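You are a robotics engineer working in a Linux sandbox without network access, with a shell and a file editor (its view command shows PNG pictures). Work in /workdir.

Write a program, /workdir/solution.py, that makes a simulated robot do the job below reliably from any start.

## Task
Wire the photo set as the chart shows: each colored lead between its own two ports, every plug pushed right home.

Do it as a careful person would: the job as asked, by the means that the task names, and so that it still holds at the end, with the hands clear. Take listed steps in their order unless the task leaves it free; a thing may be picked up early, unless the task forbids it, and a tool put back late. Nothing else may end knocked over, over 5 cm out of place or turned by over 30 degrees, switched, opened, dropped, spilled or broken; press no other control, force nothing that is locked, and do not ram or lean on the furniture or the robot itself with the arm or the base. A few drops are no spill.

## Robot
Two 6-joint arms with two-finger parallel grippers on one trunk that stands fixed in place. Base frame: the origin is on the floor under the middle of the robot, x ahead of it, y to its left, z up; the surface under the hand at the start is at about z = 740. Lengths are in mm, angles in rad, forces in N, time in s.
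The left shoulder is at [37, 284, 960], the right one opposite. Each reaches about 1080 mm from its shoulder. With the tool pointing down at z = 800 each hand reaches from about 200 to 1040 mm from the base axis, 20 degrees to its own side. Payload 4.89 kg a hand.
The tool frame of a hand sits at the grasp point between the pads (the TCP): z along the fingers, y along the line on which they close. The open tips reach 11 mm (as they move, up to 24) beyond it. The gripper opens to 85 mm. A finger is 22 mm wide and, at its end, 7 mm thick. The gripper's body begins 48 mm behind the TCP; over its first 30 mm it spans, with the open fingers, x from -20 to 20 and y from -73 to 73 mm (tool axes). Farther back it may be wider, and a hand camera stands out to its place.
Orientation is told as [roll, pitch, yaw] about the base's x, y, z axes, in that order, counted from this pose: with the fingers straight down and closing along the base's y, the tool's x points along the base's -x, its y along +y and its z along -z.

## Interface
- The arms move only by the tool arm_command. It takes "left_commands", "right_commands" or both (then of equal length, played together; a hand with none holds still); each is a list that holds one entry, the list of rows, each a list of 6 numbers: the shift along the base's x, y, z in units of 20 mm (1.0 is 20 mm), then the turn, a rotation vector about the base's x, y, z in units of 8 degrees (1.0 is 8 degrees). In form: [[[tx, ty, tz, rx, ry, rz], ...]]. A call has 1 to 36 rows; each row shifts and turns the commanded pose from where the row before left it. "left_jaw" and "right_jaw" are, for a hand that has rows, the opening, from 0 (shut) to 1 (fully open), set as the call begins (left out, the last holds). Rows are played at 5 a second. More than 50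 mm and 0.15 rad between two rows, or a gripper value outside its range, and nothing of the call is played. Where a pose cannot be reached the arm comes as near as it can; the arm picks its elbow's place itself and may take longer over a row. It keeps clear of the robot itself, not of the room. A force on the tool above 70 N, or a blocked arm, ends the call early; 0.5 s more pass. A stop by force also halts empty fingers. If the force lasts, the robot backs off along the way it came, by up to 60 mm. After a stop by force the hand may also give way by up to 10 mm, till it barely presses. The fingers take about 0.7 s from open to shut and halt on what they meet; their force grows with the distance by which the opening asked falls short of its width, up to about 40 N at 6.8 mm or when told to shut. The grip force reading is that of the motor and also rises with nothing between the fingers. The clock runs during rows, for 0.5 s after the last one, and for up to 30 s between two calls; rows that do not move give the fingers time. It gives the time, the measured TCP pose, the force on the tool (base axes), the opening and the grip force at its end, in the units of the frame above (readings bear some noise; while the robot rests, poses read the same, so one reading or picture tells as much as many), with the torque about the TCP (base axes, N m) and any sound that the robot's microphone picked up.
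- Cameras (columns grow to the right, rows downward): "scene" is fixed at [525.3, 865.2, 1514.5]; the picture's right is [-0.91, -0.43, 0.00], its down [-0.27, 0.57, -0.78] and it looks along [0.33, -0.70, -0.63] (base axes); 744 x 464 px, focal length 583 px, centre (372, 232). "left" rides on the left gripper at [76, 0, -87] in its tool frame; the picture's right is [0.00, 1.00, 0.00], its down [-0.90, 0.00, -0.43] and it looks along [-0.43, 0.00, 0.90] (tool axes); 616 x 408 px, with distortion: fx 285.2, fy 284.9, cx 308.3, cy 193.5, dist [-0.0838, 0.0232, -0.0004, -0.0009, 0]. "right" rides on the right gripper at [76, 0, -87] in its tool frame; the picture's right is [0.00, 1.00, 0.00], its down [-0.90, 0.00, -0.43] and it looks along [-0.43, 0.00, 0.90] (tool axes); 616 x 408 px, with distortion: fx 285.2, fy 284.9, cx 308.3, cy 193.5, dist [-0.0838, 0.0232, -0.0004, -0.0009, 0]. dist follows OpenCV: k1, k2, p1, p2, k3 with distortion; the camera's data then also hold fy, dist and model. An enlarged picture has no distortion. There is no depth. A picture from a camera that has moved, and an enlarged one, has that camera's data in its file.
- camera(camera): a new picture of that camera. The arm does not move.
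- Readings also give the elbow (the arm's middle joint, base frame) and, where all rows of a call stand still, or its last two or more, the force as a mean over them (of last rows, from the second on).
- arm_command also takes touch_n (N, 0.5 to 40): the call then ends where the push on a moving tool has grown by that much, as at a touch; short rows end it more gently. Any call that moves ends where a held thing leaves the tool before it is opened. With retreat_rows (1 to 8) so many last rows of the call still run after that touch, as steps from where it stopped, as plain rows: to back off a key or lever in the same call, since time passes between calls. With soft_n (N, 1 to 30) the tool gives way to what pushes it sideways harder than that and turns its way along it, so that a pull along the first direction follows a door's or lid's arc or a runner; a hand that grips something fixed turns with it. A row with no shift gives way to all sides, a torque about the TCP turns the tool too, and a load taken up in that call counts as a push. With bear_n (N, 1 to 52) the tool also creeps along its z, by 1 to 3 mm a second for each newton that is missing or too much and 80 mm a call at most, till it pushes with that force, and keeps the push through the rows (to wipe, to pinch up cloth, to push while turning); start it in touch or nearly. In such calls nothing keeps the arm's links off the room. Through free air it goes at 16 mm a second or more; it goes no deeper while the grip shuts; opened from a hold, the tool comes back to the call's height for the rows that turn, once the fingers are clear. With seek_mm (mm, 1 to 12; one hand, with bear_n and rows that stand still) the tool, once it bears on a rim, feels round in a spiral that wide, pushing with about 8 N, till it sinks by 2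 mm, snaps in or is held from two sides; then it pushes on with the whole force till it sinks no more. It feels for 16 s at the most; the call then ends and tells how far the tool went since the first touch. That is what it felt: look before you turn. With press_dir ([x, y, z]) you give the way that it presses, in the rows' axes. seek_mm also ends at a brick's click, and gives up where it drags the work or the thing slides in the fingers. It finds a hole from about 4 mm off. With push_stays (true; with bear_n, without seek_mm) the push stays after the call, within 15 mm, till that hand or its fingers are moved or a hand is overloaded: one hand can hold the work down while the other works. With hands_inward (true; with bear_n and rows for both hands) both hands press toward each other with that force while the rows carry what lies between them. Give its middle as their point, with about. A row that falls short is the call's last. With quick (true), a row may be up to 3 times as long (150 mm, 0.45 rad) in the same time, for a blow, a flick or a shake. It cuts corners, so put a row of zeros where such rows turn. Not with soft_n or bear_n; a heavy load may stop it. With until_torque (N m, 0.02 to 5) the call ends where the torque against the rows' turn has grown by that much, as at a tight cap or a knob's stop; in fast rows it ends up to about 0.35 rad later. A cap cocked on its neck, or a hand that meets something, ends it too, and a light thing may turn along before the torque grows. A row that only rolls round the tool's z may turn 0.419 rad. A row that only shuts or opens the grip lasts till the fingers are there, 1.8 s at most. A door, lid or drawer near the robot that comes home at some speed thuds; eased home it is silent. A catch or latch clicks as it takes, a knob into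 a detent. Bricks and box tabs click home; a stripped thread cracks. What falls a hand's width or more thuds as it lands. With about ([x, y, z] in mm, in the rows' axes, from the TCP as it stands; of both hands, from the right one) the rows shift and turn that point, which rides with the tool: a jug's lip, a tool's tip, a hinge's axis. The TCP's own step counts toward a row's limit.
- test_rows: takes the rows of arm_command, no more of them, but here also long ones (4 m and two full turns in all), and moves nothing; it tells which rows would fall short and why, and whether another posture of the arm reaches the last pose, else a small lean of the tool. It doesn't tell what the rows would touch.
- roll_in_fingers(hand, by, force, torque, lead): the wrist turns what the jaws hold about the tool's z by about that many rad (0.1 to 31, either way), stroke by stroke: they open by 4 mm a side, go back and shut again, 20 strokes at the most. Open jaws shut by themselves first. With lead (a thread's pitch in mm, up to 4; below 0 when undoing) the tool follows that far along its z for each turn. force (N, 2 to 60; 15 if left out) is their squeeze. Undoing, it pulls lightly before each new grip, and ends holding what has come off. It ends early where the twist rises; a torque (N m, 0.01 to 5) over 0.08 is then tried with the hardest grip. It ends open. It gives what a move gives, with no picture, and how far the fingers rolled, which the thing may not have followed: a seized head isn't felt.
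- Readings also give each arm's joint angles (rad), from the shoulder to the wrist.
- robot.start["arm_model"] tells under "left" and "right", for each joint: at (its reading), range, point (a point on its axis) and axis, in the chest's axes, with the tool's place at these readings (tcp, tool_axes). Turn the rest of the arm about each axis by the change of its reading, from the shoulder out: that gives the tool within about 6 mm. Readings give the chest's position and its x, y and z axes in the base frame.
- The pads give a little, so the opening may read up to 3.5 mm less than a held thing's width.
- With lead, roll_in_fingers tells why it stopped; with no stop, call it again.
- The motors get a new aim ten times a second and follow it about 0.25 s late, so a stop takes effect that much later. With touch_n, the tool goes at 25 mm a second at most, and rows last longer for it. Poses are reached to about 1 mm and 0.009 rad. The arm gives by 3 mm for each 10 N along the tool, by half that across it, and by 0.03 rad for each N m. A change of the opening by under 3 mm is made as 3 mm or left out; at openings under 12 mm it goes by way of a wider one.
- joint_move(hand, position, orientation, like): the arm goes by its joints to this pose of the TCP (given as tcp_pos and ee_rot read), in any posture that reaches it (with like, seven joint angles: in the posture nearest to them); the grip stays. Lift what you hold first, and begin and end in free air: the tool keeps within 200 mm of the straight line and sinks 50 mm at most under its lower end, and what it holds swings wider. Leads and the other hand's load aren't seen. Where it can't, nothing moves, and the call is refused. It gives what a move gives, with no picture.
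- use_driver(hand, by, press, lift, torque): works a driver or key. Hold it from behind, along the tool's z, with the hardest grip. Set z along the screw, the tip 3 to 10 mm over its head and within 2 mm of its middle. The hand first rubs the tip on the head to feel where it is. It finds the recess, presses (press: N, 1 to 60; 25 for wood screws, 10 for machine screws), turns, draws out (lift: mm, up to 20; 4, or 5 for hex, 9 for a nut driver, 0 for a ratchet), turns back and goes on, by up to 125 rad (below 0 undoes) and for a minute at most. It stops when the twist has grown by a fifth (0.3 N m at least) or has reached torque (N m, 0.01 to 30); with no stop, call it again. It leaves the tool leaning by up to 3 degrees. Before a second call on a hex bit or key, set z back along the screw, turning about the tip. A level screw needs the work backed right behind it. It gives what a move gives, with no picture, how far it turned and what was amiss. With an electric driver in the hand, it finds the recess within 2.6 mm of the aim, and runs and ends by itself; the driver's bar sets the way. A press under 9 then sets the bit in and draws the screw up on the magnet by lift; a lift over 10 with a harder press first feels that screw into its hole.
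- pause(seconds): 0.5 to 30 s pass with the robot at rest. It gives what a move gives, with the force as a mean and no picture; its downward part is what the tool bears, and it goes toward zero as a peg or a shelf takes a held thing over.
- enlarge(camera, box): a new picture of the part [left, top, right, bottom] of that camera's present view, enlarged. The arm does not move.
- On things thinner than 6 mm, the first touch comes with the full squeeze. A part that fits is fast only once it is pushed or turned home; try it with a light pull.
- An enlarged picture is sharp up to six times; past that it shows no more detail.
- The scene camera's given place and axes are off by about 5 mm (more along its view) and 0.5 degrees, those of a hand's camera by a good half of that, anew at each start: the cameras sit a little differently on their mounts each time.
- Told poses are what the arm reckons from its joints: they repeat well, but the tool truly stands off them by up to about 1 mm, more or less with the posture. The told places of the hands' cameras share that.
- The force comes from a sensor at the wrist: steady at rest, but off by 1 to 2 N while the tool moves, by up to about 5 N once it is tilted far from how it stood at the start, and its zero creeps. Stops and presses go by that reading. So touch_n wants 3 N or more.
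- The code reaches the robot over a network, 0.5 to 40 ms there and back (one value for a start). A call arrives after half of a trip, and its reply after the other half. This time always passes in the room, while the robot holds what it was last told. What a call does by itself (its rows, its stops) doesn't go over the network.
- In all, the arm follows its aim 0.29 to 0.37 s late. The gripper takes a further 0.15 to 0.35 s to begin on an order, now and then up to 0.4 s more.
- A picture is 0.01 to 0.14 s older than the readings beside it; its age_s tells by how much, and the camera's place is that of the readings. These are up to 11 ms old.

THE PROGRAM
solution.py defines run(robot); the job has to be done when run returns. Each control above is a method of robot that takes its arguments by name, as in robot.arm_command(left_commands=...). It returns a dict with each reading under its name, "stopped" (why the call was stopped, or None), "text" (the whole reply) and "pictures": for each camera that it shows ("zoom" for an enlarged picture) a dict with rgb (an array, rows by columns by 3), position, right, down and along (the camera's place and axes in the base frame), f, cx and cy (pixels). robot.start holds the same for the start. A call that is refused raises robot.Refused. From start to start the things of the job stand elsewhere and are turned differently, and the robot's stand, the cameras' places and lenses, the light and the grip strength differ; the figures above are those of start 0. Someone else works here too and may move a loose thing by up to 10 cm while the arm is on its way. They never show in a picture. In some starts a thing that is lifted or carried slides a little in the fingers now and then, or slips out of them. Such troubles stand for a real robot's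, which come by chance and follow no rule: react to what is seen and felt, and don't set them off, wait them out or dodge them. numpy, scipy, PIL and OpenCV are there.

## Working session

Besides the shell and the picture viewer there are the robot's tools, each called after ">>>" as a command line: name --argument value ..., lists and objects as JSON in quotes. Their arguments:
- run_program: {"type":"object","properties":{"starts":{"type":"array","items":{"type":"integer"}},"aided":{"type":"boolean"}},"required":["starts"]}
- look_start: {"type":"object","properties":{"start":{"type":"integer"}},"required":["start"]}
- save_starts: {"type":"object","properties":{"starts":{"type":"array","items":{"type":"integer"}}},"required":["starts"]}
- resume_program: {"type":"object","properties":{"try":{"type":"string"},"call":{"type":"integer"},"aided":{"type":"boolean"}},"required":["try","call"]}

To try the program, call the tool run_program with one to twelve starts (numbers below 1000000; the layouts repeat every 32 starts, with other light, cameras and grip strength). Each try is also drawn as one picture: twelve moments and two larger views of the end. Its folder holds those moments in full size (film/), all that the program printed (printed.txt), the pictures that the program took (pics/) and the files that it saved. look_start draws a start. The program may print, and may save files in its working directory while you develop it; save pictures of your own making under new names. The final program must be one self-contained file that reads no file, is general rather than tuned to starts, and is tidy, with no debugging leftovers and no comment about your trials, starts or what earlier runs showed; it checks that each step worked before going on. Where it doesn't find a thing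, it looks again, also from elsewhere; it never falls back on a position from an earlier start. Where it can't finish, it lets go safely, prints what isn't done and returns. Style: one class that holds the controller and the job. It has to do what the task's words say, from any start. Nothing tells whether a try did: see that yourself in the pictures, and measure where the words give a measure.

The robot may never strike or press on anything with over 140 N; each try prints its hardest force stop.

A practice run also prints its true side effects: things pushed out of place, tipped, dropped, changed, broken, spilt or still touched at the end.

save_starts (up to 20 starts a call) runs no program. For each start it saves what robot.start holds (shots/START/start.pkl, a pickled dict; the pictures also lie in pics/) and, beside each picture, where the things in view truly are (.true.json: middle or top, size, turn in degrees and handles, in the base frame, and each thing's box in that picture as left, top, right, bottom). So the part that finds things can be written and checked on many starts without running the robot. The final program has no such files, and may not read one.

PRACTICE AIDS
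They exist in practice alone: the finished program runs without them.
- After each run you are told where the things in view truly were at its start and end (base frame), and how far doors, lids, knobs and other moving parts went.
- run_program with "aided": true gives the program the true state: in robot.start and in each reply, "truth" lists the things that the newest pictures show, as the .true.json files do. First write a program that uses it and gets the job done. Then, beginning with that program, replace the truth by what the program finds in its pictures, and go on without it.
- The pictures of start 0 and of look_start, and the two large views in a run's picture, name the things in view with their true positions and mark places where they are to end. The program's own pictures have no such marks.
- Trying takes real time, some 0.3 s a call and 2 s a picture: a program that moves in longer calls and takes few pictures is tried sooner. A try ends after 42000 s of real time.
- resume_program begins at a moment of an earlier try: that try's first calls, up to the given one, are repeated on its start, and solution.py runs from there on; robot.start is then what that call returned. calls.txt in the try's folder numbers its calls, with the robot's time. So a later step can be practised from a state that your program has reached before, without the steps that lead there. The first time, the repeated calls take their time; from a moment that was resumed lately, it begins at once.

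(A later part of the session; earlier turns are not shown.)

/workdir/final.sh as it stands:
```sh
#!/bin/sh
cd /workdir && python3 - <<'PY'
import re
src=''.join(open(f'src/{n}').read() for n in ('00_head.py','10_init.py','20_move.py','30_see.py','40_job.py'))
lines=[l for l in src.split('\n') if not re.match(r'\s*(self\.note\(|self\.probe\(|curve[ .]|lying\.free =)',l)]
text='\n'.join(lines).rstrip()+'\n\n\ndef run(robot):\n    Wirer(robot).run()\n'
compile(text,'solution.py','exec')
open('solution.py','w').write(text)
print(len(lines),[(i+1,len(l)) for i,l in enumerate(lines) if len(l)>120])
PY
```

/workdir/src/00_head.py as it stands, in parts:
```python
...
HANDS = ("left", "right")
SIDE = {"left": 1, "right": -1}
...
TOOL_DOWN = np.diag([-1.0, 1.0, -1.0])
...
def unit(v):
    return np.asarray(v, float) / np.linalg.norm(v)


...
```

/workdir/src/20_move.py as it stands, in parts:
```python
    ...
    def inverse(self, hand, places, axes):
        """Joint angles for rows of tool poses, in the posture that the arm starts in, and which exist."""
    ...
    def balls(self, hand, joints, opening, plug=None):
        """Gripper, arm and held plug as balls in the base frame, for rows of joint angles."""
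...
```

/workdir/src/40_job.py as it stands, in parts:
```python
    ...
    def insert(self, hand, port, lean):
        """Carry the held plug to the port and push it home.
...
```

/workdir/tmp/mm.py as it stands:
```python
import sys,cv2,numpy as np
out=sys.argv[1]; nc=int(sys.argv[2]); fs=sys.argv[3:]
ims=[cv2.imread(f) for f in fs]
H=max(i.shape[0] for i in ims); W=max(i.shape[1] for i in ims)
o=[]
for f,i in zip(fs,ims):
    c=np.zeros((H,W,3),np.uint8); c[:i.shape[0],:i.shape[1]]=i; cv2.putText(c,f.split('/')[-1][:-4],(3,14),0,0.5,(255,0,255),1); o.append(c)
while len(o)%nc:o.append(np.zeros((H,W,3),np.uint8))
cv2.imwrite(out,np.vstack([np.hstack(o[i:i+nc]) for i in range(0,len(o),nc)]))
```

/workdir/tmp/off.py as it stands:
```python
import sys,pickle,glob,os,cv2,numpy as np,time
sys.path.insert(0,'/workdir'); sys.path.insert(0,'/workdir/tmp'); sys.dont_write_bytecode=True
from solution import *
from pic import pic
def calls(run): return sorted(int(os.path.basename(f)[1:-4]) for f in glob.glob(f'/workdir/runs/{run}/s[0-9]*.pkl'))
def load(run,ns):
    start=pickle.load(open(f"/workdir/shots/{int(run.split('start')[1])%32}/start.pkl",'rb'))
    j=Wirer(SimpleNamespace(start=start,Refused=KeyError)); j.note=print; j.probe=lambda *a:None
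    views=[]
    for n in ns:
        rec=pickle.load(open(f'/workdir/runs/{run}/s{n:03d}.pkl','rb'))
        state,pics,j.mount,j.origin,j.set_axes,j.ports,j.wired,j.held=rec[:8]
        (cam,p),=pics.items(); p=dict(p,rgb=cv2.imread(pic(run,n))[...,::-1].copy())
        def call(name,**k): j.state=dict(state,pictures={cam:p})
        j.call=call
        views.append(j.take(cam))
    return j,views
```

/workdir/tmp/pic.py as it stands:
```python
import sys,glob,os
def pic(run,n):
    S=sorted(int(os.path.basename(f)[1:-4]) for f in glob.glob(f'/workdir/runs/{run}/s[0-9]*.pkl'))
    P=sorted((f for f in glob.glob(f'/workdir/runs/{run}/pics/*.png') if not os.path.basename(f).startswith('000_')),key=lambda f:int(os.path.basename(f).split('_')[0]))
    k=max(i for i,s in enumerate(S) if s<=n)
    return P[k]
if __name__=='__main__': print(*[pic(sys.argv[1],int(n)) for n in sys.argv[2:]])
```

```bash
cd /workdir && ls runs | grep 022 | wc -l && grep -n "check right lamp" runs/022_start120/log.txt runs/022_start115/log.txt | tail -4; grep -v "truth\|check\|grip \|close" runs/022_start115/log.txt | sed -n '12,200p' | cut -c1-175
```

```text
12
runs/022_start115/log.txt:147:[508 t1221] check right lamp True -0.25 0.91
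runs/022_start115/log.txt:168:[551 t1319] check right lamp True 0.41 0.93
runs/022_start115/log.txt:182:[589 t1435] check right lamp True 0.1 0.92
runs/022_start115/log.txt:203:[664 t1597] check right lamp True 0.67 0.87
[85 t201] plan dimmer LAMP A ('yellow', 'left', 38, 1) open 31.0 lean 247.5 cost 0.02 0.0
[103 t247] press [1.21 0.73] 9.8:3 7.1:6 5.4:13 1.8:12 snap 1.3:18 1.2:27
[119 t282]   loose green [-27. 250.   7.] dir -88 tilt [1. 8.] (13.0, 13.0) fit 0.89 True [ 0.9   2.19 10.26 10.78  6.  ]
[119 t282]   loose green [-81. 249.   7.] dir -88 tilt [ 1. -1.] (13.0, 13.0) fit 0.83 True [ 0.78  2.24 -0.75  1.53  6.  ]
[119 t282] plan turntable ('green', 'left', 38, 1) open 31.0 lean 232.5 cost 2.4 2.13
[124 t300]   call 5 None stopped in row 7 (left hand): the force on the tool changed by as much as was asked; the c
[124 t300] touch [ 0.76 -0.31  3.05]
[138 t332] press [1.3 0. ] 8.9:1 6.4:5 4.7:10 0.9:10 snap 0.8:15 0.8:22
[154 t366]   loose green [-84. 237.   7.] dir -163 tilt [1. 3.] (13.0, 13.0) fit 0.73 True [0.28 1.41 9.84 4.66 6.  ]
[154 t366] plan dimmer MOTOR ('green', 'left', 45, 1) open 31.0 lean 195.0 cost 0.32 0.3
[173 t412] press [ 1.16 -0.03] 9.0:1 8.9:9 4.0:6 0.8:8 snap -0.4:12 -0.6:19 -0.7:26
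[190 t450]   loose red [  27. -174.    6.] dir 100 tilt [ 1. -2.] (18.0, 13.0) fit 0.94 True [-1.24  1.79 -9.14  6.14  6.  ]
[190 t450]   loose red [ -27. -181.    6.] dir 101 tilt [ 1. -3.] (18.0, 13.0) fit 0.91 True [-1.83  2.4  -4.66  6.28  6.  ]
[190 t450] plan battery ('red', 'right', 38, 1) open 36.0 lean 270.0 cost 3.73 1.18
[210 t498] press [ 0.13 -0.59] 9.8:3 8.6:7 7.2:11 6.2:17 1.6:15 snap 1.5:21 1.4:28
[226 t533]   loose red [ -25. -179.    6.] dir 128 tilt [ 2. -0.] (18.0, 13.0) fit 0.93 True [-1.87  2.18 -3.25  5.14  6.  ]
[226 t533] plan dimmer POWER ('red', 'right', 45, 1) open 36.0 lean 270.0 cost 4.67 1.46
[245 t578] press [ 0.77 -0.24] 10.0:4 8.6:7 5.9:10 3.2:12 snap 3.1:19 3.0:26
[261 t612]   loose blue [  26. -117.    6.] dir 136 tilt [ 2. -5.] (13.0, 13.0) fit 0.93 True [-0.71  5.11 -9.99 10.1   6.  ]
[261 t612]   loose blue [ 129. -171.    8.] dir 78 tilt [-12.  13.] (13.0, 13.0) fit 0.92 False [  3.9  -11.62  12.67  47.14   6.  ]
[261 t612] plan right lamp ('blue', 'right', 60, 1) open 31.0 lean 240.0 cost 6.49 5.39
[261 t612] shift ('blue', 'right', 65, -1) (13.0, 13.0) [ 128.77 -171.      8.4 ] 31.0 3.44 False
[266 t628]   call None None stopped in row 3 (right hand): the held thing left the tool; the commanded pose is now the
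[267 t630] lay down [  41.15 -246.59   29.59] 3.71 False
[268 t636]   call 10 None stopped in row 4 (right hand): the force on the tool changed by as much as was asked; the 
[269 t641] TROUBLE wire_plug blue the right hand did not arrive: stopped in row 4 (right hand): the force on the t
[270 t641] lay down [  41.15 -246.59   29.59] 3.71 False
[273 t655]   call 5 None stopped in row 6 (right hand): the force on the tool changed by as much as was asked; the 
[302 t711]   loose blue [  62. -272.    6.] dir 25 tilt [-1.  2.] (13.0, 13.0) fit 0.92 True [-1.59 -2.17 30.78 16.36  4.  ]
[302 t711]   loose blue [ 80. -83.   6.] dir 88 tilt [ 0. -8.] (13.0, 13.0) fit 0.91 True [ -2.58   0.78 -15.84  21.16   6.  ]
[302 t711] shift ('blue', 'right', 90, 1) (4.0, 4.0) [   8.47 -200.05    2.  ] 22.0 6.34 False
[309 t732] lay down [ -14.87 -199.3    30.53] 5.71 False
[327 t776]   loose blue [  49. -253.    6.] dir 44 tilt [-2. 33.] (13.0, 13.0) fit 0.95 False [-1.05 -1.91 31.36 21.7   4.  ]
[327 t776]   loose blue [ 83. -82.   5.] dir 77 tilt [-0. -5.] (13.0, 13.0) fit 0.91 True [-2.9  -0.26 -9.32 10.58  6.  ]
[327 t776] shift ('blue', 'right', 90, -1) (4.0, 4.0) [  53.67 -159.33    2.  ] 22.0 6.06 False
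[332 t795] lay down [ -14.44 -199.04   31.63] 6.39 False
[350 t841]   loose blue [  53. -257.    6.] dir 39 tilt [-1. 26.] (13.0, 13.0) fit 0.92 False [-0.87 -0.58 25.43 24.42  6.  ]
[350 t841]   loose blue [  22. -176.    7.] dir 39 tilt [-11.  -7.] (13.0, 13.0) fit 0.88 False [  2.09 -10.93  -7.05  27.3    6.  ]
[350 t841] plan right lamp ('blue', 'right', 38, 1) open 31.0 lean 112.5 cost 0.51 0.0
[369 t885] press [ 0.02 -2.18] 8.1:0 5.9:4 4.7:8 3.6:13 0.7:15 snap -0.2:20 -0.4:27
[397 t941]   loose blue [  72. -178.    8.] dir 102 tilt [-13. -21.] (13.0, 13.0) fit 0.78 False [  3.85 -13.33 -20.88  80.89   6.  ]
[397 t941] plan dimmer LAMP B ('blue', 'right', 52, 1) open 31.0 lean 172.5 cost 2.81 2.31
[400 t951] TROUBLE wire_plug blue the plug has moved
[428 t1007]   loose blue [  72. -178.    8.] dir 102 tilt [-14. -25.] (13.0, 13.0) fit 0.61 False [  3.97 -13.75 -24.48 106.81   6.  ]
[428 t1007] plan dimmer LAMP B ('blue', 'right', 52, 1) open 31.0 lean 187.5 cost 3.63 3.03
[428 t1007] shift ('blue', 'right', 65, 1) (4.0, 4.0) [  24.84 -177.61    2.  ] 22.0 4.94 False
[434 t1027] lay down [ -20.93 -204.92   33.83] -0.0 False
[452 t1074]   loose blue [  77. -207.   10.] dir 67 tilt [-17. -26.] (13.0, 13.0) fit 0.78 False [  5.32 -16.37 -24.88  94.85   6.  ]
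[452 t1074] shift ('blue', 'right', 90, 1) (4.0, 4.0) [  39.05 -180.14    2.  ] 22.0 5.4 False
[460 t1097] lay down [ -14.14 -200.32   30.93] 0.84 False
[478 t1146]   loose blue [  86. -208.   10.] dir 72 tilt [-22. -23.] (13.0, 13.0) fit 0.85 False [  5.35 -21.85 -22.44 144.19   6.  ]
[478 t1146] shift ('blue', 'right', 90, -1) (4.0, 4.0) [  29.3  -189.02    2.  ] 22.0 5.32 False
[484 t1164] lay down [  15.98 -200.36   31.03] 0.58 False
[485 t1168]   call 10 None stopped in row 4 (right hand): the held thing left the tool; the commanded pose is now the
[486 t1172] TROUBLE wire_plug blue the right hand did not arrive: stopped in row 4 (right hand): the held thing lef
[487 t1172] lay down [  15.98 -200.36   31.03] 0.58 False
[488 t1176]   call 10 None stopped in row 4 (right hand): the held thing left the tool; the commanded pose is now the
[489 t1179] TROUBLE lay_down right the right hand did not arrive: stopped in row 4 (right hand): the held thing lef
[520 t1242]   loose blue [  90. -206.   10.] dir 72 tilt [-21. -29.] (13.0, 13.0) fit 0.76 False [  5.58 -20.69 -27.67 160.16   6.  ]
[520 t1242] shift ('blue', 'right', 78, -1) (13.0, 13.0) [  89.75 -206.45   10.08] 31.0 5.03 False
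[528 t1263] lay down [  46.72 -237.05   32.59] 0.46 False
[529 t1267]   call 10 None stopped in row 3 (right hand): the held thing left the tool; the commanded pose is now the
[530 t1270] TROUBLE wire_plug blue the right hand did not arrive: stopped in row 3 (right hand): the held thing lef
[531 t1270] lay down [  46.72 -237.05   32.59] 0.45 False
[532 t1276]   call 10 None stopped in row 6 (right hand): the force on the tool changed by as much as was asked; the 
[533 t1281] TROUBLE lay_down right the right hand did not arrive: stopped in row 6 (right hand): the force on the t
[534 t1284]   call 5 None stopped in row 2 (right hand): the held thing left the tool; the commanded pose is now the
[563 t1341]   loose blue [  92. -214.   11.] dir 64 tilt [-21. -32.] (13.0, 13.0) fit 0.85 False [  6.32 -20.35 -30.45 152.3    6.  ]
[563 t1341] shift ('blue', 'left', 90, 1) (4.0, 4.0) [  -1.35 -238.62   18.65] 22.0 6.32 False
[570 t1388] lay down [ -74.29 -201.24   26.74] 1.45 False
[573 t1400]   call 5 None stopped in row 6 (left hand): the force on the tool changed by as much as was asked; the c
[601 t1456]   loose blue [  28. -195.    6.] dir 158 tilt [-1.  1.] (13.0, 13.0) fit 0.88 True [-0.41 -0.9   1.86  0.51  6.  ]
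[601 t1456] shift ('blue', 'right', 78, 1) (13.0, 13.0) [  28.39 -194.7     6.3 ] 31.0 0.91 False
[608 t1475] lay down [  15.61 -203.59   32.94] 0.46 False
[627 t1520]   loose blue [  20. -200.    6.] dir 134 tilt [-5. -2.] (13.0, 13.0) fit 0.91 False [-0.55 -7.53 -6.83 14.16  6.  ]
[627 t1520] plan dimmer LAMP B ('blue', 'right', 52, 1) open 31.0 lean 187.5 cost 3.3 2.92
[646 t1560] press [0.63 0.16] 9.7:2 8.3:9 7.4:14 6.3:19 2.4:19 snap 2.2:25 2.1:28
[665 t1602] end cpu 132.39
```

View /workdir/runs/022_start115/film.png

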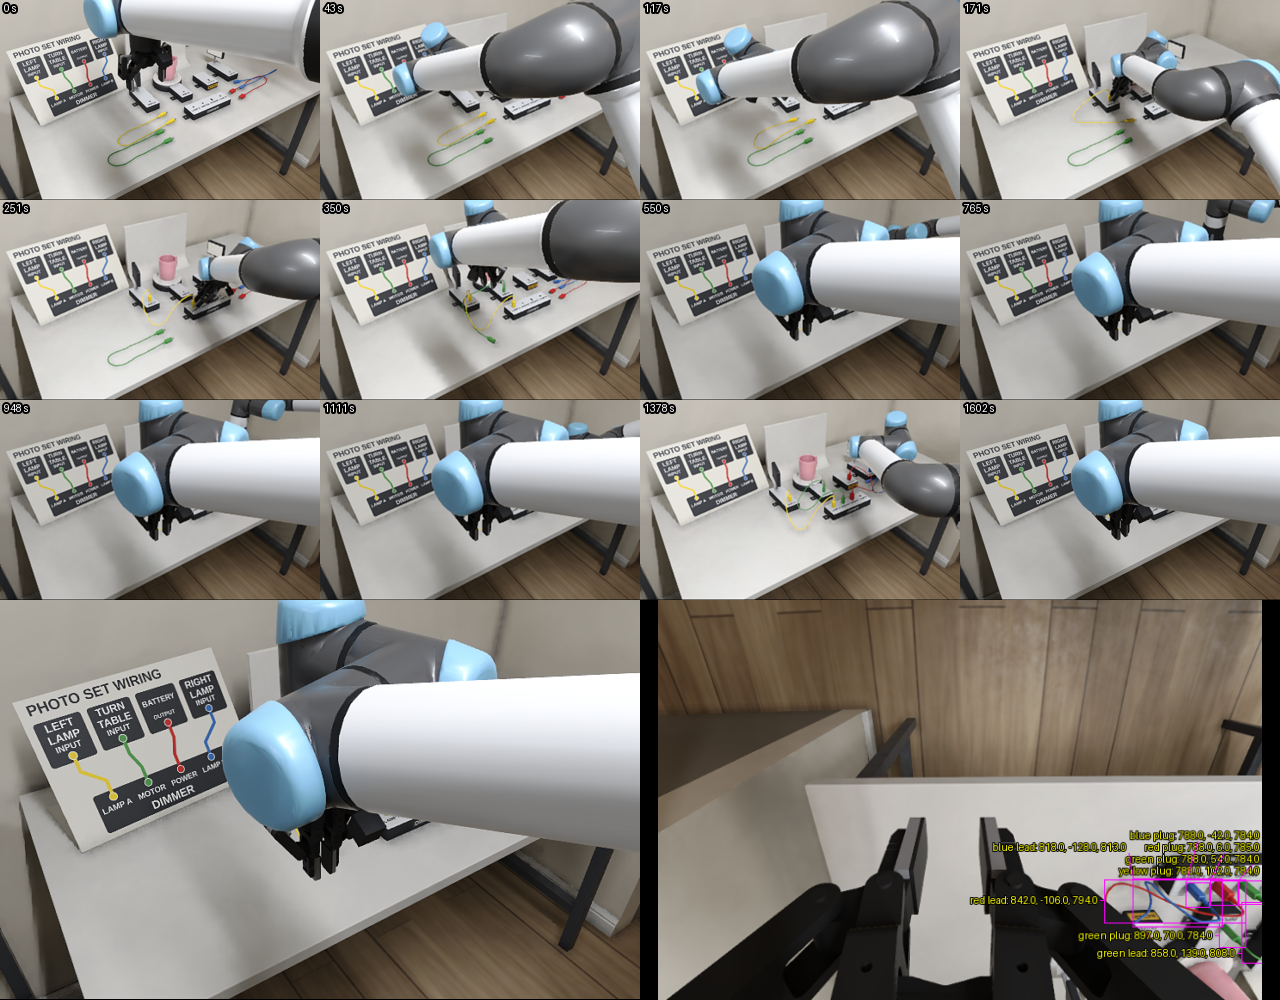

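```bash
cd /workdir && grep -n "check right lamp" runs/022_start120/log.txt | tail -1; python3 - <<'EOF'
import sys; sys.path.insert(0,'tmp')
from off import *
a=calls('022_start115'); b=calls('022_start120')
print([c for c in a if c>245]); print(b[-4:])
EOF
python3 tmp/mm.py tmp/v.png 3 $(python3 tmp/pic.py 022_start115 261 397 478 563 664) $(python3 tmp/pic.py 022_start120 $(ls runs/022_start120/s*.pkl | tail -1 | sed 's/.*\/s\([0-9]*\).pkl/\1/'))
```

```text
72:[307 t695] check right lamp True 0.43 0.94
[251, 253, 255, 257, 259, 261, 263, 270, 279, 281, 283, 286, 288, 290, 292, 294, 296, 298, 300, 302, 317, 319, 321, 323, 325, 327, 340, 342, 344, 346, 348, 350, 353, 360, 375, 377, 379, 381, 383, 385, 387, 389, 391, 393, 395, 397, 400, 405, 407, 409, 412, 414, 416, 418, 420, 422, 424, 426, 428, 442, 444, 446, 448, 450, 452, 468, 470, 472, 474, 476, 478, 487, 497, 499, 501, 504, 506, 508, 510, 512, 514, 516, 518, 520, 524, 531, 540, 542, 544, 547, 549, 551, 553, 555, 557, 559, 561, 563, 578, 580, 582, 585, 587, 589, 591, 593, 595, 597, 599, 601, 604, 617, 619, 621, 623, 625, 627, 630, 637, 653, 655, 657, 660, 662, 664]
[300, 303, 305, 307]
```

View /workdir/tmp/v.png

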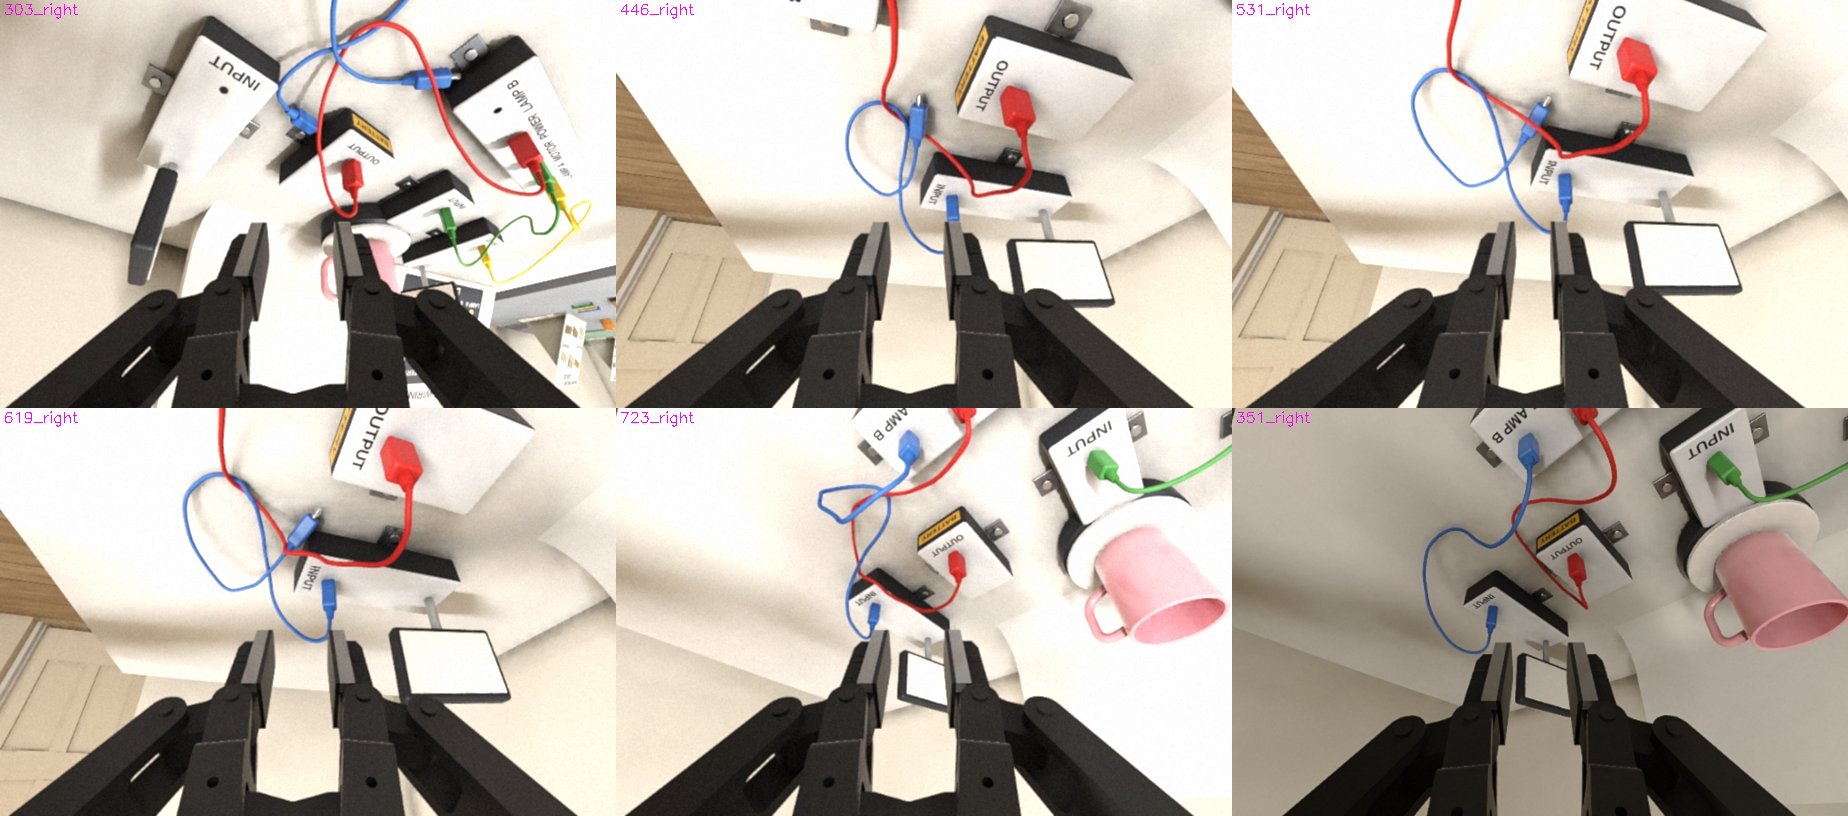

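```bash
cd /workdir && cat > tmp/t3.py <<'EOF'
import sys; sys.path.insert(0,'tmp')
from off import *
j,v=load('022_start115',[664])
cam=np.array([525.3,865.2,1514.5])
for p in ((520,430,1020),(450,430,1020),(400,430,1020),(360,430,1020),(400,480,1000),(360,480,1000),(400,380,1020),(330,450,1000)):
    q,ok=j.inverse('left',np.array([p],float),TOOL_DOWN[None])
    c,r=j.balls('left',q,40)
    g=[]
    for dy in (-100,0,100):
        for port in j.ports.values():
            d=unit(port+(0,dy,15)-cam)
            g.append((np.linalg.norm(np.cross(c[0]-cam,d),axis=1)-r).min())
    print(p,ok,q.round(2),round(min(g)))
EOF
python3 tmp/t3.py
```

```text
(520, 430, 1020) [ True] [[-0.32 -0.08  1.96  1.89  1.57 -0.32]] 58
(450, 430, 1020) [ True] [[-0.38 -0.26  2.11  1.85  1.57 -0.38]] 126
(400, 430, 1020) [ True] [[-0.43 -0.41  2.21  1.8   1.57 -0.43]] 174
(360, 430, 1020) [ True] [[-0.5  -0.54  2.27  1.73  1.57 -0.5 ]] 212
(400, 480, 1000) [ True] [[-0.57 -0.38  2.24  1.86  1.57 -0.57]] 161
(360, 480, 1000) [ True] [[-0.65 -0.51  2.31  1.8   1.57 -0.65]] 200
(400, 380, 1020) [ True] [[-0.29 -0.4   2.2   1.8   1.57 -0.28]] 186
(330, 450, 1000) [ True] [[-0.63 -0.63  2.36  1.73  1.57 -0.63]] 236
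```

```bash
cd /workdir && cat > tmp/t3.py <<'EOF'
import sys; sys.path.insert(0,'tmp')
from off import *
j,v=load('022_start115',[664])
cams=[np.array(pickle.load(open(f'shots/{s}/start.pkl','rb'))['pictures']['scene']['position']) for s in range(32)]
print(np.array(cams).round()[::3].tolist(), cams[19])
for p in ((520,430,1020),(450,430,1020),(400,430,1020),(400,380,1020),(360,400,1020),(400,330,1020)):
    G=[]
    for cam in cams:
        g=[]
        for h in HANDS:
            q,ok=j.inverse(h,np.array([p],float)*(1,SIDE[h],1),TOOL_DOWN[None])
            c,r=j.balls(h,q,40)
            for port in j.ports.values():
                d=unit(port+(0,0,15)-cam)
                g.append((np.linalg.norm(np.cross(c[0]-cam,d),axis=1)-r).min())
        G.append(min(g))
    print(p,ok,np.sort(G).round()[:8])
EOF
python3 tmp/t3.py
```

```text
[[525.0, 865.0, 1514.0], [683.0, 960.0, 1501.0], [711.0, 985.0, 1539.0], [523.0, -610.0, 1552.0], [560.0, 950.0, 1526.0], [138.0, 701.0, 1443.0], [618.0, 966.0, 1484.0], [163.0, 771.0, 1398.0], [630.0, 952.0, 1628.0], [116.0, 676.0, 1462.0], [385.0, 1288.0, 1624.0]] [ 159.2  683.4 1477.4]
(520, 430, 1020) [ True] [-76. -76. -72. -47.   2.  36.  37.  48.]
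(450, 430, 1020) [ True] [-83. -82. -63. -37. -15.  95.  99. 103.]
(400, 430, 1020) [ True] [-57. -49. -43. -39. -22. 135. 146. 150.]
(400, 380, 1020) [ True] [-47. -42. -41. -17.  -6. 127. 141. 151.]
(360, 400, 1020) [ True] [-46. -30. -27.  -2.  10. 165. 180. 188.]
(400, 330, 1020) [ True] [-38. -19. -10.  16.  26. 127. 138. 159.]
```

```bash
cd /workdir && ./final.sh && cp solution.py tmp/final_v1.py && md5sum solution.py && grep -n "open(\|pickle\|truth\|import " solution.py && sed -n '/def press/,/def feel_for_hole/p' solution.py && sed -n '/def withdraw/,/def hold_still/p' solution.py && grep -n "#" solution.py | cut -c1-150
```

```text
1286 []
b5dc9ab83b775fbe03782f65070643e5  solution.py
8:from collections import Counter
9:from types import SimpleNamespace
11:import cv2
12:import numpy as np
13:from scipy import ndimage
14:from scipy.optimize import least_squares
15:from scipy.spatial import cKDTree
16:from scipy.spatial.transform import Rotation
    def press(self, hand, seat, unloaded, limit, entered):
        """Press the held plug straight down, step by step, till it snaps in, sticks or the limit is reached.

        The arm gives and the wrist bends under the load, so each step also takes out the sideways
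        force and the tilt. Tells whether the plug snapped, and how far it sank under the load.
        """
        start, tool = self.pose(hand)
        sent, step, snapped_at, touched_at, sunk = np.zeros(6), np.zeros(6), None, None, 0.0
        for _ in range(20):
            step[2] = -2.5 if sunk and force[2] > limit - 8 else -4
            sent += step
            reply, force = self.nudge(hand, step)
            (place, axes), force = self.pose(hand), force - unloaded
            if snapped_at is None and "snap" in reply.get("heard", ""):
                snapped_at = force[2]
            if touched_at is None and force[2] > 1.5:
                touched_at = place[2]
            sunk = 0.0 if touched_at is None else touched_at - place[2]
            if snapped_at is None:
                done = (force[2] > 20 and sunk < 0.8 and not entered) or place[2] < seat[2] - 7
            else:
                done = force[2] > max(snapped_at + 8, 20)
            if done or force[2] > limit or reply["stopped"] or np.linalg.norm((place - start)[:2]) > 6:
                break
            step = np.r_[np.clip(0.3 * force[:2], -2, 2), 0, 0.9 * turn_between(axes, tool)]
        if not reply["stopped"]:
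            self.nudge(hand, np.r_[place - start, turn_between(tool, axes)] - sent, rows=3)
        return snapped_at is not None, sunk

    def feel_for_hole(self, hand, tool):
    def withdraw(self, hand):
        """Turn the empty hand upright and lift it over the set, so that a cord on it slides off.

        If a cord holds it back, it turns upright first, low down, and then to other sides.
        """
        place, tool = self.pose(hand)
        if place[2] > TABLE_Z + CRUISE_HEIGHT + 10:
            return
        upright = turn(unit(np.cross(tool[:, 2], -UP) + 1e-9) * np.arccos(np.clip(-tool[2, 2], -1, 1))) @ tool
        tops = np.r_[place[:2], TABLE_Z + FREE_HEIGHT] - np.outer(np.arange(20, 300, 30), unit(place * (1, 1, 0)))
        for swing, first_rise in ((0, 0), (0, 15), (1.2, 25), (-1.2, 25), (2.4, 40), (-2.4, 40)):
            axes = turn(UP * swing) @ upright
            top = tops[np.argmax(self.inverse(hand, tops + 20 * UP, np.tile(axes, (len(tops), 1, 1)))[1])]
            try:
                if first_rise:
                    self.travel(hand, (np.r_[top[:2], place[2] + first_rise], axes), direct=True)
                return self.travel(hand, (top, axes), direct=True)
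            except RuntimeError:
                continue
        raise RuntimeError(f"the {hand} hand is caught")

    def hold_still(self, hand, rows, **options):
25:# The set's own frame: origin amid the dimmer's ports, x toward the backdrop, y to the left.
32:# The chart, in an order that keeps finished leads out of the hand's way.
39:# What stands on the table, as x from, x to, y from, y to, height.
41:    (-38, 27, -97, 97, 35), (-19, 7, -121, 121, 7),            # dimmer and its lugs
42:    (95, 256, 170, 230, 35), (163, 187, 146, 254, 7),          # left lamp
43:    (95, 256, -280, -220, 35), (163, 187, -304, -196, 7),      # right lamp
44:    (188, 282, 175, 225, 150), (188, 282, -275, -225, 150),    # lamp heads
45:    (78, 180, 12, 68, 35), (112, 138, -13, 93, 7),             # turntable's motor
46:    (170, 310, -28, 108, 45), (195, 290, -40, 85, 142),        # turntable and mug
47:    (92, 198, -148, -82, 35), (132, 158, -172, -58, 7),        # battery
48:    (315, 470, -190, 230, 260), (255, 480, 225, 660, 290),     # backdrop and chart
52:# Hue (degrees), its tolerance and the saturation of each lead, against a grey table.
57:# A raised plug looks so much higher than it is.
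59:# Over the table: where a hand clears the cords' arches, where no cord can still hang on it,
60:# and where a lead hangs free from one plug.
62:# The wrist stays so high over the table at a port, since it sinks when the hand gives way.
71:# Forearm and wrist as balls: the link, the share of its length and the radius.
75:# Ways to hold a plug: the fingers' slant to it (degrees), the camera over (1) or behind (-1) it, and a cost.
79:# Where a hand looks from: distance, turn toward its own side and forward tilt (degrees).
155:    # ------------------------------------------------------------------ the arms
214:    # ------------------------------------------------------------------ keeping clear
290:    # ------------------------------------------------------------------ moving
407:    # ------------------------------------------------------------------ pictures
491:    # ------------------------------------------------------------------ finding the ports
559:    # ------------------------------------------------------------------ finding the plugs
792:    # ------------------------------------------------------------------ looking around
868:    # ------------------------------------------------------------------ choosing hand, hold and lean
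970:    # ------------------------------------------------------------------ one plug
1217:    # ------------------------------------------------------------------ the job
```

>>> run_program --starts '[320,321,322,323,324,325,326,327,328,329,330,331]'

```text
start 320: the program ran to its end; ended at 776 s after 326 calls; force stops 0; side effects: none; picture: runs/023_start320/film.png
truly, at the start (base frame, mm): yellow lead middle [821.0, 275.0, 742.0]; yellow plug middle [775.0, 147.0, 746.0], turned 172.0 degrees; yellow plug middle [829.0, 139.0, 746.0], turned 172.0 degrees; green lead middle [724.0, 285.0, 742.0]; green plug middle [679.0, 156.0, 746.0], turned 172.0 degrees; green plug middle [733.0, 149.0, 746.0], turned 172.0 degrees; red lead middle [665.0, -322.0, 742.0]; red plug middle [652.0, -187.0, 746.0], turned -6.0 degrees; red plug middle [705.0, -193.0, 746.0], turned -6.0 degrees; blue lead middle [817.0, -377.0, 742.0]; blue plug middle [795.0, -242.0, 746.0], turned -2.0 degrees; blue plug middle [849.0, -244.0, 746.0], turned -2.0 degrees
truly, at the end (base frame, mm): yellow lead middle [843.0, 173.0, 800.0]; yellow plug middle [788.0, 52.0, 784.0], turned 37.0 degrees; yellow plug middle [915.0, 180.0, 784.0], turned 120.0 degrees; green lead middle [858.0, 88.0, 809.0]; green plug middle [788.0, 4.0, 784.0], turned 98.0 degrees; green plug middle [897.0, 20.0, 784.0], turned 135.0 degrees; red lead middle [871.0, -122.0, 788.0]; red plug middle [788.0, -44.0, 785.0], turned -180.0 degrees; red plug middle [913.0, -135.0, 785.0], turned 179.0 degrees; blue lead middle [825.0, -231.0, 799.0]; blue plug middle [788.0, -92.0, 784.0], turned 82.0 degrees; blue plug middle [915.0, -270.0, 784.0], turned 30.0 degrees
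All eight plugs are home.

start 321: the program ran to its end; ended at 781 s after 331 calls; force stops 0; side effects: none; picture: runs/023_start321/film.png
truly, at the start (base frame, mm): yellow lead middle [826.0, 288.0, 743.0]; yellow plug middle [829.0, 172.0, 746.0], turned 168.0 degrees; yellow plug middle [881.0, 160.0, 746.0], turned 171.0 degrees; green lead middle [796.0, 361.0, 742.0]; green plug middle [774.0, 226.0, 746.0], turned -177.0 degrees; green plug middle [828.0, 229.0, 747.0], turned -178.0 degrees; red lead middle [630.0, -310.0, 742.0]; red plug middle [649.0, -176.0, 746.0], turned -20.0 degrees; red plug middle [700.0, -194.0, 746.0], turned -20.0 degrees; blue lead middle [802.0, -302.0, 742.0]; blue plug middle [796.0, -166.0, 746.0], turned -9.0 degrees; blue plug middle [850.0, -174.0, 746.0], turned -9.0 degrees
truly, at the end (base frame, mm): yellow lead middle [837.0, 231.0, 784.0]; yellow plug middle [788.0, 102.0, 784.0], turned 141.0 degrees; yellow plug middle [915.0, 230.0, 784.0], turned 31.0 degrees; green lead middle [856.0, 141.0, 827.0]; green plug middle [788.0, 54.0, 784.0], turned 113.0 degrees; green plug middle [897.0, 70.0, 784.0], turned 144.0 degrees; red lead middle [870.0, -74.0, 787.0]; red plug middle [788.0, 6.0, 785.0], turned -179.0 degrees; red plug middle [913.0, -85.0, 785.0], turned 180.0 degrees; blue lead middle [825.0, -181.0, 799.0]; blue plug middle [788.0, -42.0, 784.0], turned 83.0 degrees; blue plug middle [915.0, -220.0, 784.0], turned 37.0 degrees
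All eight plugs are home.

start 322: the program ran to its end; ended at 1068 s after 453 calls; force stops 0; side effects: none; picture: runs/023_start322/film.png
truly, at the start (base frame, mm): yellow lead middle [895.0, 420.0, 742.0]; yellow plug middle [843.0, 294.0, 746.0], turned 169.0 degrees; yellow plug middle [896.0, 284.0, 746.0], turned 169.0 degrees; green lead middle [738.0, 480.0, 742.0]; green plug middle [770.0, 348.0, 746.0], turned -155.0 degrees; green plug middle [819.0, 371.0, 746.0], turned -155.0 degrees; red lead middle [719.0, -209.0, 742.0]; red plug middle [697.0, -75.0, 746.0], turned -2.0 degrees; red plug middle [751.0, -77.0, 746.0], turned -2.0 degrees; blue lead middle [823.0, -230.0, 742.0]; blue plug middle [838.0, -95.0, 746.0], turned -18.0 degrees; blue plug middle [889.0, -111.0, 746.0], turned -18.0 degrees
truly, at the end (base frame, mm): yellow lead middle [923.0, 220.0, 821.0]; yellow plug middle [838.0, 202.0, 784.0], turned -83.0 degrees; yellow plug middle [965.0, 330.0, 784.0], turned 122.0 degrees; green lead middle [906.0, 234.0, 830.0]; green plug middle [838.0, 154.0, 784.0], turned -7.0 degrees; green plug middle [946.0, 171.0, 787.0], turned 142.0 degrees; red lead middle [931.0, 82.0, 795.0]; red plug middle [838.0, 106.0, 785.0], turned 180.0 degrees; red plug middle [963.0, 15.0, 785.0], turned 180.0 degrees; blue lead middle [888.0, -73.0, 801.0]; blue plug middle [839.0, 58.0, 785.0], turned 172.0 degrees; blue plug middle [965.0, -120.0, 784.0], turned 52.0 degrees
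All eight plugs are home.

start 323: the program ran to its end; ended at 852 s after 354 calls; force stops 0; side effects: none; picture: runs/023_start323/film.png
truly, at the start (base frame, mm): yellow lead middle [848.0, 371.0, 742.0]; yellow plug middle [791.0, 248.0, 746.0], turned 166.0 degrees; yellow plug middle [843.0, 236.0, 746.0], turned 166.0 degrees; green lead middle [616.0, 254.0, 740.0]; green plug middle [655.0, 124.0, 746.0], turned -152.0 degrees; green plug middle [703.0, 149.0, 746.0], turned -152.0 degrees; red lead middle [796.0, -279.0, 742.0]; red plug middle [715.0, -170.0, 746.0], turned 25.0 degrees; red plug middle [764.0, -147.0, 746.0], turned 25.0 degrees; blue lead middle [862.0, -283.0, 744.0]; blue plug middle [811.0, -170.0, 746.0], turned 29.0 degrees; blue plug middle [858.0, -144.0, 746.0], turned 29.0 degrees
truly, at the end (base frame, mm): yellow lead middle [828.0, 229.0, 801.0]; yellow plug middle [788.0, 102.0, 784.0], turned 136.0 degrees; yellow plug middle [915.0, 230.0, 784.0], turned 158.0 degrees; green lead middle [849.0, 142.0, 815.0]; green plug middle [788.0, 54.0, 784.0], turned 120.0 degrees; green plug middle [897.0, 70.0, 784.0], turned 142.0 degrees; red lead middle [878.0, -74.0, 791.0]; red plug middle [788.0, 6.0, 785.0], turned -180.0 degrees; red plug middle [913.0, -85.0, 785.0], turned 180.0 degrees; blue lead middle [847.0, -169.0, 794.0]; blue plug middle [788.0, -42.0, 784.0], turned 82.0 degrees; blue plug middle [915.0, -220.0, 784.0], turned 158.0 degrees
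All eight plugs are home.

start 324: the program ran to its end; ended at 1039 s after 411 calls; force stops 0; side effects: none; picture: runs/023_start324/film.png
truly, at the start (base frame, mm): yellow lead middle [873.0, 314.0, 742.0]; yellow plug middle [809.0, 199.0, 746.0], turned 154.0 degrees; yellow plug middle [858.0, 176.0, 746.0], turned 154.0 degrees; green lead middle [736.0, 357.0, 742.0]; green plug middle [697.0, 227.0, 746.0], turned 175.0 degrees; green plug middle [751.0, 222.0, 746.0], turned 175.0 degrees; red lead middle [680.0, -192.0, 742.0]; red plug middle [646.0, -61.0, 746.0], turned 3.0 degrees; red plug middle [699.0, -58.0, 746.0], turned 3.0 degrees; blue lead middle [836.0, -296.0, 742.0]; blue plug middle [793.0, -167.0, 746.0], turned 7.0 degrees; blue plug middle [846.0, -160.0, 746.0], turned 7.0 degrees
truly, at the end (base frame, mm): yellow lead middle [815.0, 221.0, 796.0]; yellow plug middle [915.0, 230.0, 784.0], turned 143.0 degrees; yellow plug middle [788.0, 102.0, 784.0], turned 141.0 degrees; green lead middle [856.0, 139.0, 811.0]; green plug middle [788.0, 54.0, 784.0], turned 97.0 degrees; green plug middle [897.0, 70.0, 784.0], turned 143.0 degrees; red lead middle [873.0, -74.0, 789.0]; red plug middle [788.0, 6.0, 785.0], turned -179.0 degrees; red plug middle [913.0, -85.0, 785.0], turned 179.0 degrees; blue lead middle [827.0, -182.0, 798.0]; blue plug middle [788.0, -42.0, 784.0], turned 82.0 degrees; blue plug middle [915.0, -221.0, 784.0], turned 22.0 degrees
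wire_plug: something is in the fingers' way
All eight plugs are home.

start 325: the program ran to its end; ended at 768 s after 327 calls; force stops 0; side effects: none; picture: runs/023_start325/film.png
truly, at the start (base frame, mm): yellow lead middle [804.0, 320.0, 742.0]; yellow plug middle [771.0, 188.0, 746.0], turned 177.0 degrees; yellow plug middle [825.0, 186.0, 746.0], turned 177.0 degrees; green lead middle [630.0, 289.0, 742.0]; green plug middle [649.0, 154.0, 746.0], turned -160.0 degrees; green plug middle [700.0, 173.0, 746.0], turned -160.0 degrees; red lead middle [655.0, -357.0, 742.0]; red plug middle [655.0, -221.0, 746.0], turned -11.0 degrees; red plug middle [708.0, -232.0, 746.0], turned -11.0 degrees; blue lead middle [816.0, -350.0, 742.0]; blue plug middle [812.0, -214.0, 746.0], turned -10.0 degrees; blue plug middle [866.0, -223.0, 746.0], turned -10.0 degrees
truly, at the end (base frame, mm): yellow lead middle [834.0, 172.0, 801.0]; yellow plug middle [788.0, 52.0, 784.0], turned 38.0 degrees; yellow plug middle [915.0, 180.0, 784.0], turned 157.0 degrees; green lead middle [860.0, 78.0, 801.0]; green plug middle [788.0, 4.0, 784.0], turned 7.0 degrees; green plug middle [897.0, 20.0, 784.0], turned 135.0 degrees; red lead middle [875.0, -124.0, 789.0]; red plug middle [788.0, -44.0, 785.0], turned 180.0 degrees; red plug middle [913.0, -135.0, 785.0], turned 179.0 degrees; blue lead middle [832.0, -223.0, 801.0]; blue plug middle [788.0, -92.0, 784.0], turned 172.0 degrees; blue plug middle [915.0, -271.0, 784.0], turned 22.0 degrees
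All eight plugs are home.

start 326: the program ran to its end; ended at 984 s after 410 calls; force stops 0; side effects: none; picture: runs/023_start326/film.png
truly, at the start (base frame, mm): yellow lead middle [828.0, 371.0, 742.0]; yellow plug middle [768.0, 249.0, 746.0], turned 165.0 degrees; yellow plug middle [820.0, 235.0, 746.0], turned 165.0 degrees; green lead middle [714.0, 289.0, 742.0]; green plug middle [646.0, 171.0, 746.0], turned 162.0 degrees; green plug middle [697.0, 154.0, 746.0], turned 162.0 degrees; red lead middle [763.0, -289.0, 742.0]; red plug middle [723.0, -159.0, 746.0], turned 6.0 degrees; red plug middle [776.0, -154.0, 746.0], turned 6.0 degrees; blue lead middle [775.0, -193.0, 749.0]; blue plug middle [674.0, -101.0, 746.0], turned 32.0 degrees; blue plug middle [720.0, -72.0, 746.0], turned 32.0 degrees
truly, at the end (base frame, mm): yellow lead middle [836.0, 221.0, 801.0]; yellow plug middle [788.0, 102.0, 784.0], turned 30.0 degrees; yellow plug middle [915.0, 230.0, 784.0], turned 157.0 degrees; green lead middle [858.0, 129.0, 801.0]; green plug middle [788.0, 54.0, 784.0], turned 15.0 degrees; green plug middle [897.0, 70.0, 784.0], turned 142.0 degrees; red lead middle [873.0, -77.0, 788.0]; red plug middle [788.0, 6.0, 785.0], turned -179.0 degrees; red plug middle [913.0, -85.0, 785.0], turned 180.0 degrees; blue lead middle [838.0, -158.0, 800.0]; blue plug middle [788.0, -42.0, 784.0], turned -98.0 degrees; blue plug middle [915.0, -220.0, 784.0], turned -105.0 degrees
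wire_plug: the right hand did not arrive: stopped in row 8 (right hand): the force on the tool changed by as much as was asked; the commanded pose now lies on the row's line, as far along as the tool got
wire_plug: the right hand did not arrive: stopped in row 5 (right hand): the held thing left the tool; the commanded pose is now the measured one
All eight plugs are home.

start 327: the program ran to its end; ended at 727 s after 308 calls; force stops 0; side effects: none; picture: runs/023_start327/film.png
truly, at the start (base frame, mm): yellow lead middle [789.0, 361.0, 743.0]; yellow plug middle [798.0, 221.0, 746.0], turned -169.0 degrees; yellow plug middle [842.0, 242.0, 746.0], turned -176.0 degrees; green lead middle [737.0, 360.0, 743.0]; green plug middle [680.0, 248.0, 746.0], turned 177.0 degrees; green plug middle [727.0, 216.0, 746.0], turned 165.0 degrees; red lead middle [727.0, -234.0, 742.0]; red plug middle [680.0, -121.0, 746.0], turned 29.0 degrees; red plug middle [727.0, -95.0, 746.0], turned 29.0 degrees; blue lead middle [775.0, -336.0, 742.0]; blue plug middle [777.0, -200.0, 746.0], turned -12.0 degrees; blue plug middle [830.0, -211.0, 746.0], turned -12.0 degrees
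truly, at the end (base frame, mm): yellow lead middle [864.0, 165.0, 877.0]; yellow plug middle [788.0, 102.0, 784.0], turned 83.0 degrees; yellow plug middle [915.0, 230.0, 785.0], turned 165.0 degrees; green lead middle [859.0, 129.0, 870.0]; green plug middle [788.0, 54.0, 784.0], turned 83.0 degrees; green plug middle [897.0, 70.0, 784.0], turned 143.0 degrees; red lead middle [867.0, -71.0, 787.0]; red plug middle [788.0, 6.0, 785.0], turned -179.0 degrees; red plug middle [913.0, -85.0, 785.0], turned 180.0 degrees; blue lead middle [833.0, -171.0, 802.0]; blue plug middle [788.0, -42.0, 784.0], turned -180.0 degrees; blue plug middle [915.0, -220.0, 784.0], turned 23.0 degrees
All eight plugs are home.

start 328: the program ran to its end; ended at 789 s after 329 calls; force stops 0; side effects: none; picture: runs/023_start328/film.png
truly, at the start (base frame, mm): yellow lead middle [806.0, 299.0, 742.0]; yellow plug middle [790.0, 164.0, 746.0], turned -175.0 degrees; yellow plug middle [844.0, 168.0, 746.0], turned -175.0 degrees; green lead middle [720.0, 225.0, 742.0]; green plug middle [659.0, 104.0, 746.0], turned 165.0 degrees; green plug middle [711.0, 89.0, 746.0], turned 165.0 degrees; red lead middle [729.0, -389.0, 744.0]; red plug middle [670.0, -262.0, 746.0], turned 16.0 degrees; red plug middle [718.0, -261.0, 746.0], turned 18.0 degrees; blue lead middle [779.0, -368.0, 742.0]; blue plug middle [782.0, -228.0, 746.0], turned -5.0 degrees; blue plug middle [827.0, -248.0, 746.0], turned -8.0 degrees
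truly, at the end (base frame, mm): yellow lead middle [833.0, 172.0, 801.0]; yellow plug middle [788.0, 52.0, 784.0], turned 45.0 degrees; yellow plug middle [915.0, 180.0, 784.0], turned 157.0 degrees; green lead middle [855.0, 89.0, 808.0]; green plug middle [788.0, 4.0, 784.0], turned 113.0 degrees; green plug middle [897.0, 20.0, 784.0], turned 136.0 degrees; red lead middle [875.0, -123.0, 789.0]; red plug middle [788.0, -44.0, 785.0], turned 180.0 degrees; red plug middle [913.0, -135.0, 785.0], turned -179.0 degrees; blue lead middle [832.0, -221.0, 802.0]; blue plug middle [788.0, -92.0, 784.0], turned 180.0 degrees; blue plug middle [915.0, -270.0, 784.0], turned 22.0 degrees
All eight plugs are home.

start 329: the program ran to its end; ended at 703 s after 301 calls; force stops 0; side effects: none; picture: runs/023_start329/film.png
truly, at the start (base frame, mm): yellow lead middle [857.0, 392.0, 742.0]; yellow plug middle [800.0, 269.0, 746.0], turned 167.0 degrees; yellow plug middle [852.0, 256.0, 746.0], turned 167.0 degrees; green lead middle [706.0, 320.0, 742.0]; green plug middle [699.0, 184.0, 746.0], turned -171.0 degrees; green plug middle [753.0, 192.0, 746.0], turned -171.0 degrees; red lead middle [659.0, -222.0, 742.0]; red plug middle [658.0, -86.0, 746.0], turned -11.0 degrees; red plug middle [711.0, -96.0, 746.0], turned -11.0 degrees; blue lead middle [790.0, -280.0, 742.0]; blue plug middle [778.0, -145.0, 746.0], turned -6.0 degrees; blue plug middle [832.0, -151.0, 746.0], turned -6.0 degrees
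truly, at the end (base frame, mm): yellow lead middle [836.0, 222.0, 801.0]; yellow plug middle [788.0, 102.0, 784.0], turned 30.0 degrees; yellow plug middle [915.0, 230.0, 784.0], turned 165.0 degrees; green lead middle [854.0, 142.0, 818.0]; green plug middle [788.0, 54.0, 784.0], turned 113.0 degrees; green plug middle [897.0, 70.0, 784.0], turned 143.0 degrees; red lead middle [869.0, -74.0, 788.0]; red plug middle [788.0, 6.0, 785.0], turned 180.0 degrees; red plug middle [913.0, -85.0, 785.0], turned 179.0 degrees; blue lead middle [833.0, -171.0, 802.0]; blue plug middle [788.0, -42.0, 784.0], turned 180.0 degrees; blue plug middle [915.0, -220.0, 784.0], turned 30.0 degrees
All eight plugs are home.

start 330: the program ran to its end; ended at 1198 s after 511 calls; force stops 0; side effects: none; picture: runs/023_start330/film.png
truly, at the start (base frame, mm): yellow lead middle [796.0, 337.0, 742.0]; yellow plug middle [799.0, 201.0, 746.0], turned -167.0 degrees; yellow plug middle [852.0, 213.0, 746.0], turned -167.0 degrees; green lead middle [725.0, 275.0, 742.0]; green plug middle [689.0, 144.0, 746.0], turned 176.0 degrees; green plug middle [743.0, 140.0, 746.0], turned 176.0 degrees; red lead middle [712.0, -312.0, 743.0]; red plug middle [670.0, -191.0, 746.0], turned 7.0 degrees; red plug middle [721.0, -171.0, 746.0], turned 2.0 degrees; blue lead middle [740.0, -367.0, 743.0]; blue plug middle [781.0, -238.0, 747.0], turned -35.0 degrees; blue plug middle [830.0, -264.0, 746.0], turned -28.0 degrees
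truly, at the end (base frame, mm): yellow lead middle [834.0, 171.0, 801.0]; yellow plug middle [788.0, 52.0, 784.0], turned 38.0 degrees; yellow plug middle [915.0, 180.0, 784.0], turned 158.0 degrees; green lead middle [855.0, 90.0, 815.0]; green plug middle [788.0, 4.0, 784.0], turned 105.0 degrees; green plug middle [897.0, 20.0, 784.0], turned 136.0 degrees; red lead middle [849.0, -142.0, 787.0]; red plug middle [788.0, -44.0, 785.0], turned 178.0 degrees; red plug middle [913.0, -135.0, 785.0], turned 180.0 degrees; blue lead middle [874.0, -153.0, 796.0]; blue plug middle [788.0, -92.0, 784.0], turned -75.0 degrees
All eight plugs are home.

start 331: the program ran to its end; ended at 807 s after 337 calls; force stops 0; side effects: none; picture: runs/023_start331/film.png
truly, at the start (base frame, mm): yellow lead middle [790.0, 238.0, 742.0]; yellow plug middle [797.0, 103.0, 746.0], turned -166.0 degrees; yellow plug middle [850.0, 116.0, 746.0], turned -166.0 degrees; green lead middle [626.0, 231.0, 741.0]; green plug middle [653.0, 98.0, 746.0], turned -157.0 degrees; green plug middle [703.0, 119.0, 746.0], turned -157.0 degrees; red lead middle [747.0, -345.0, 742.0]; red plug middle [667.0, -235.0, 746.0], turned 25.0 degrees; red plug middle [717.0, -213.0, 746.0], turned 25.0 degrees; blue lead middle [861.0, -382.0, 742.0]; blue plug middle [806.0, -258.0, 746.0], turned 13.0 degrees; blue plug middle [858.0, -246.0, 746.0], turned 13.0 degrees
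truly, at the end (base frame, mm): yellow lead middle [832.0, 122.0, 801.0]; yellow plug middle [788.0, 2.0, 784.0], turned 52.0 degrees; yellow plug middle [915.0, 130.0, 784.0], turned 151.0 degrees; green lead middle [861.0, 27.0, 801.0]; green plug middle [788.0, -46.0, 784.0], turned 8.0 degrees; green plug middle [897.0, -30.0, 784.0], turned 120.0 degrees; red lead middle [875.0, -174.0, 789.0]; red plug middle [788.0, -94.0, 785.0], turned 180.0 degrees; red plug middle [913.0, -185.0, 785.0], turned -180.0 degrees; blue lead middle [859.0, -269.0, 800.0]; blue plug middle [788.0, -142.0, 784.0], turned 82.0 degrees; blue plug middle [915.0, -320.0, 784.0], turned 150.0 degrees
All eight plugs are home.
```

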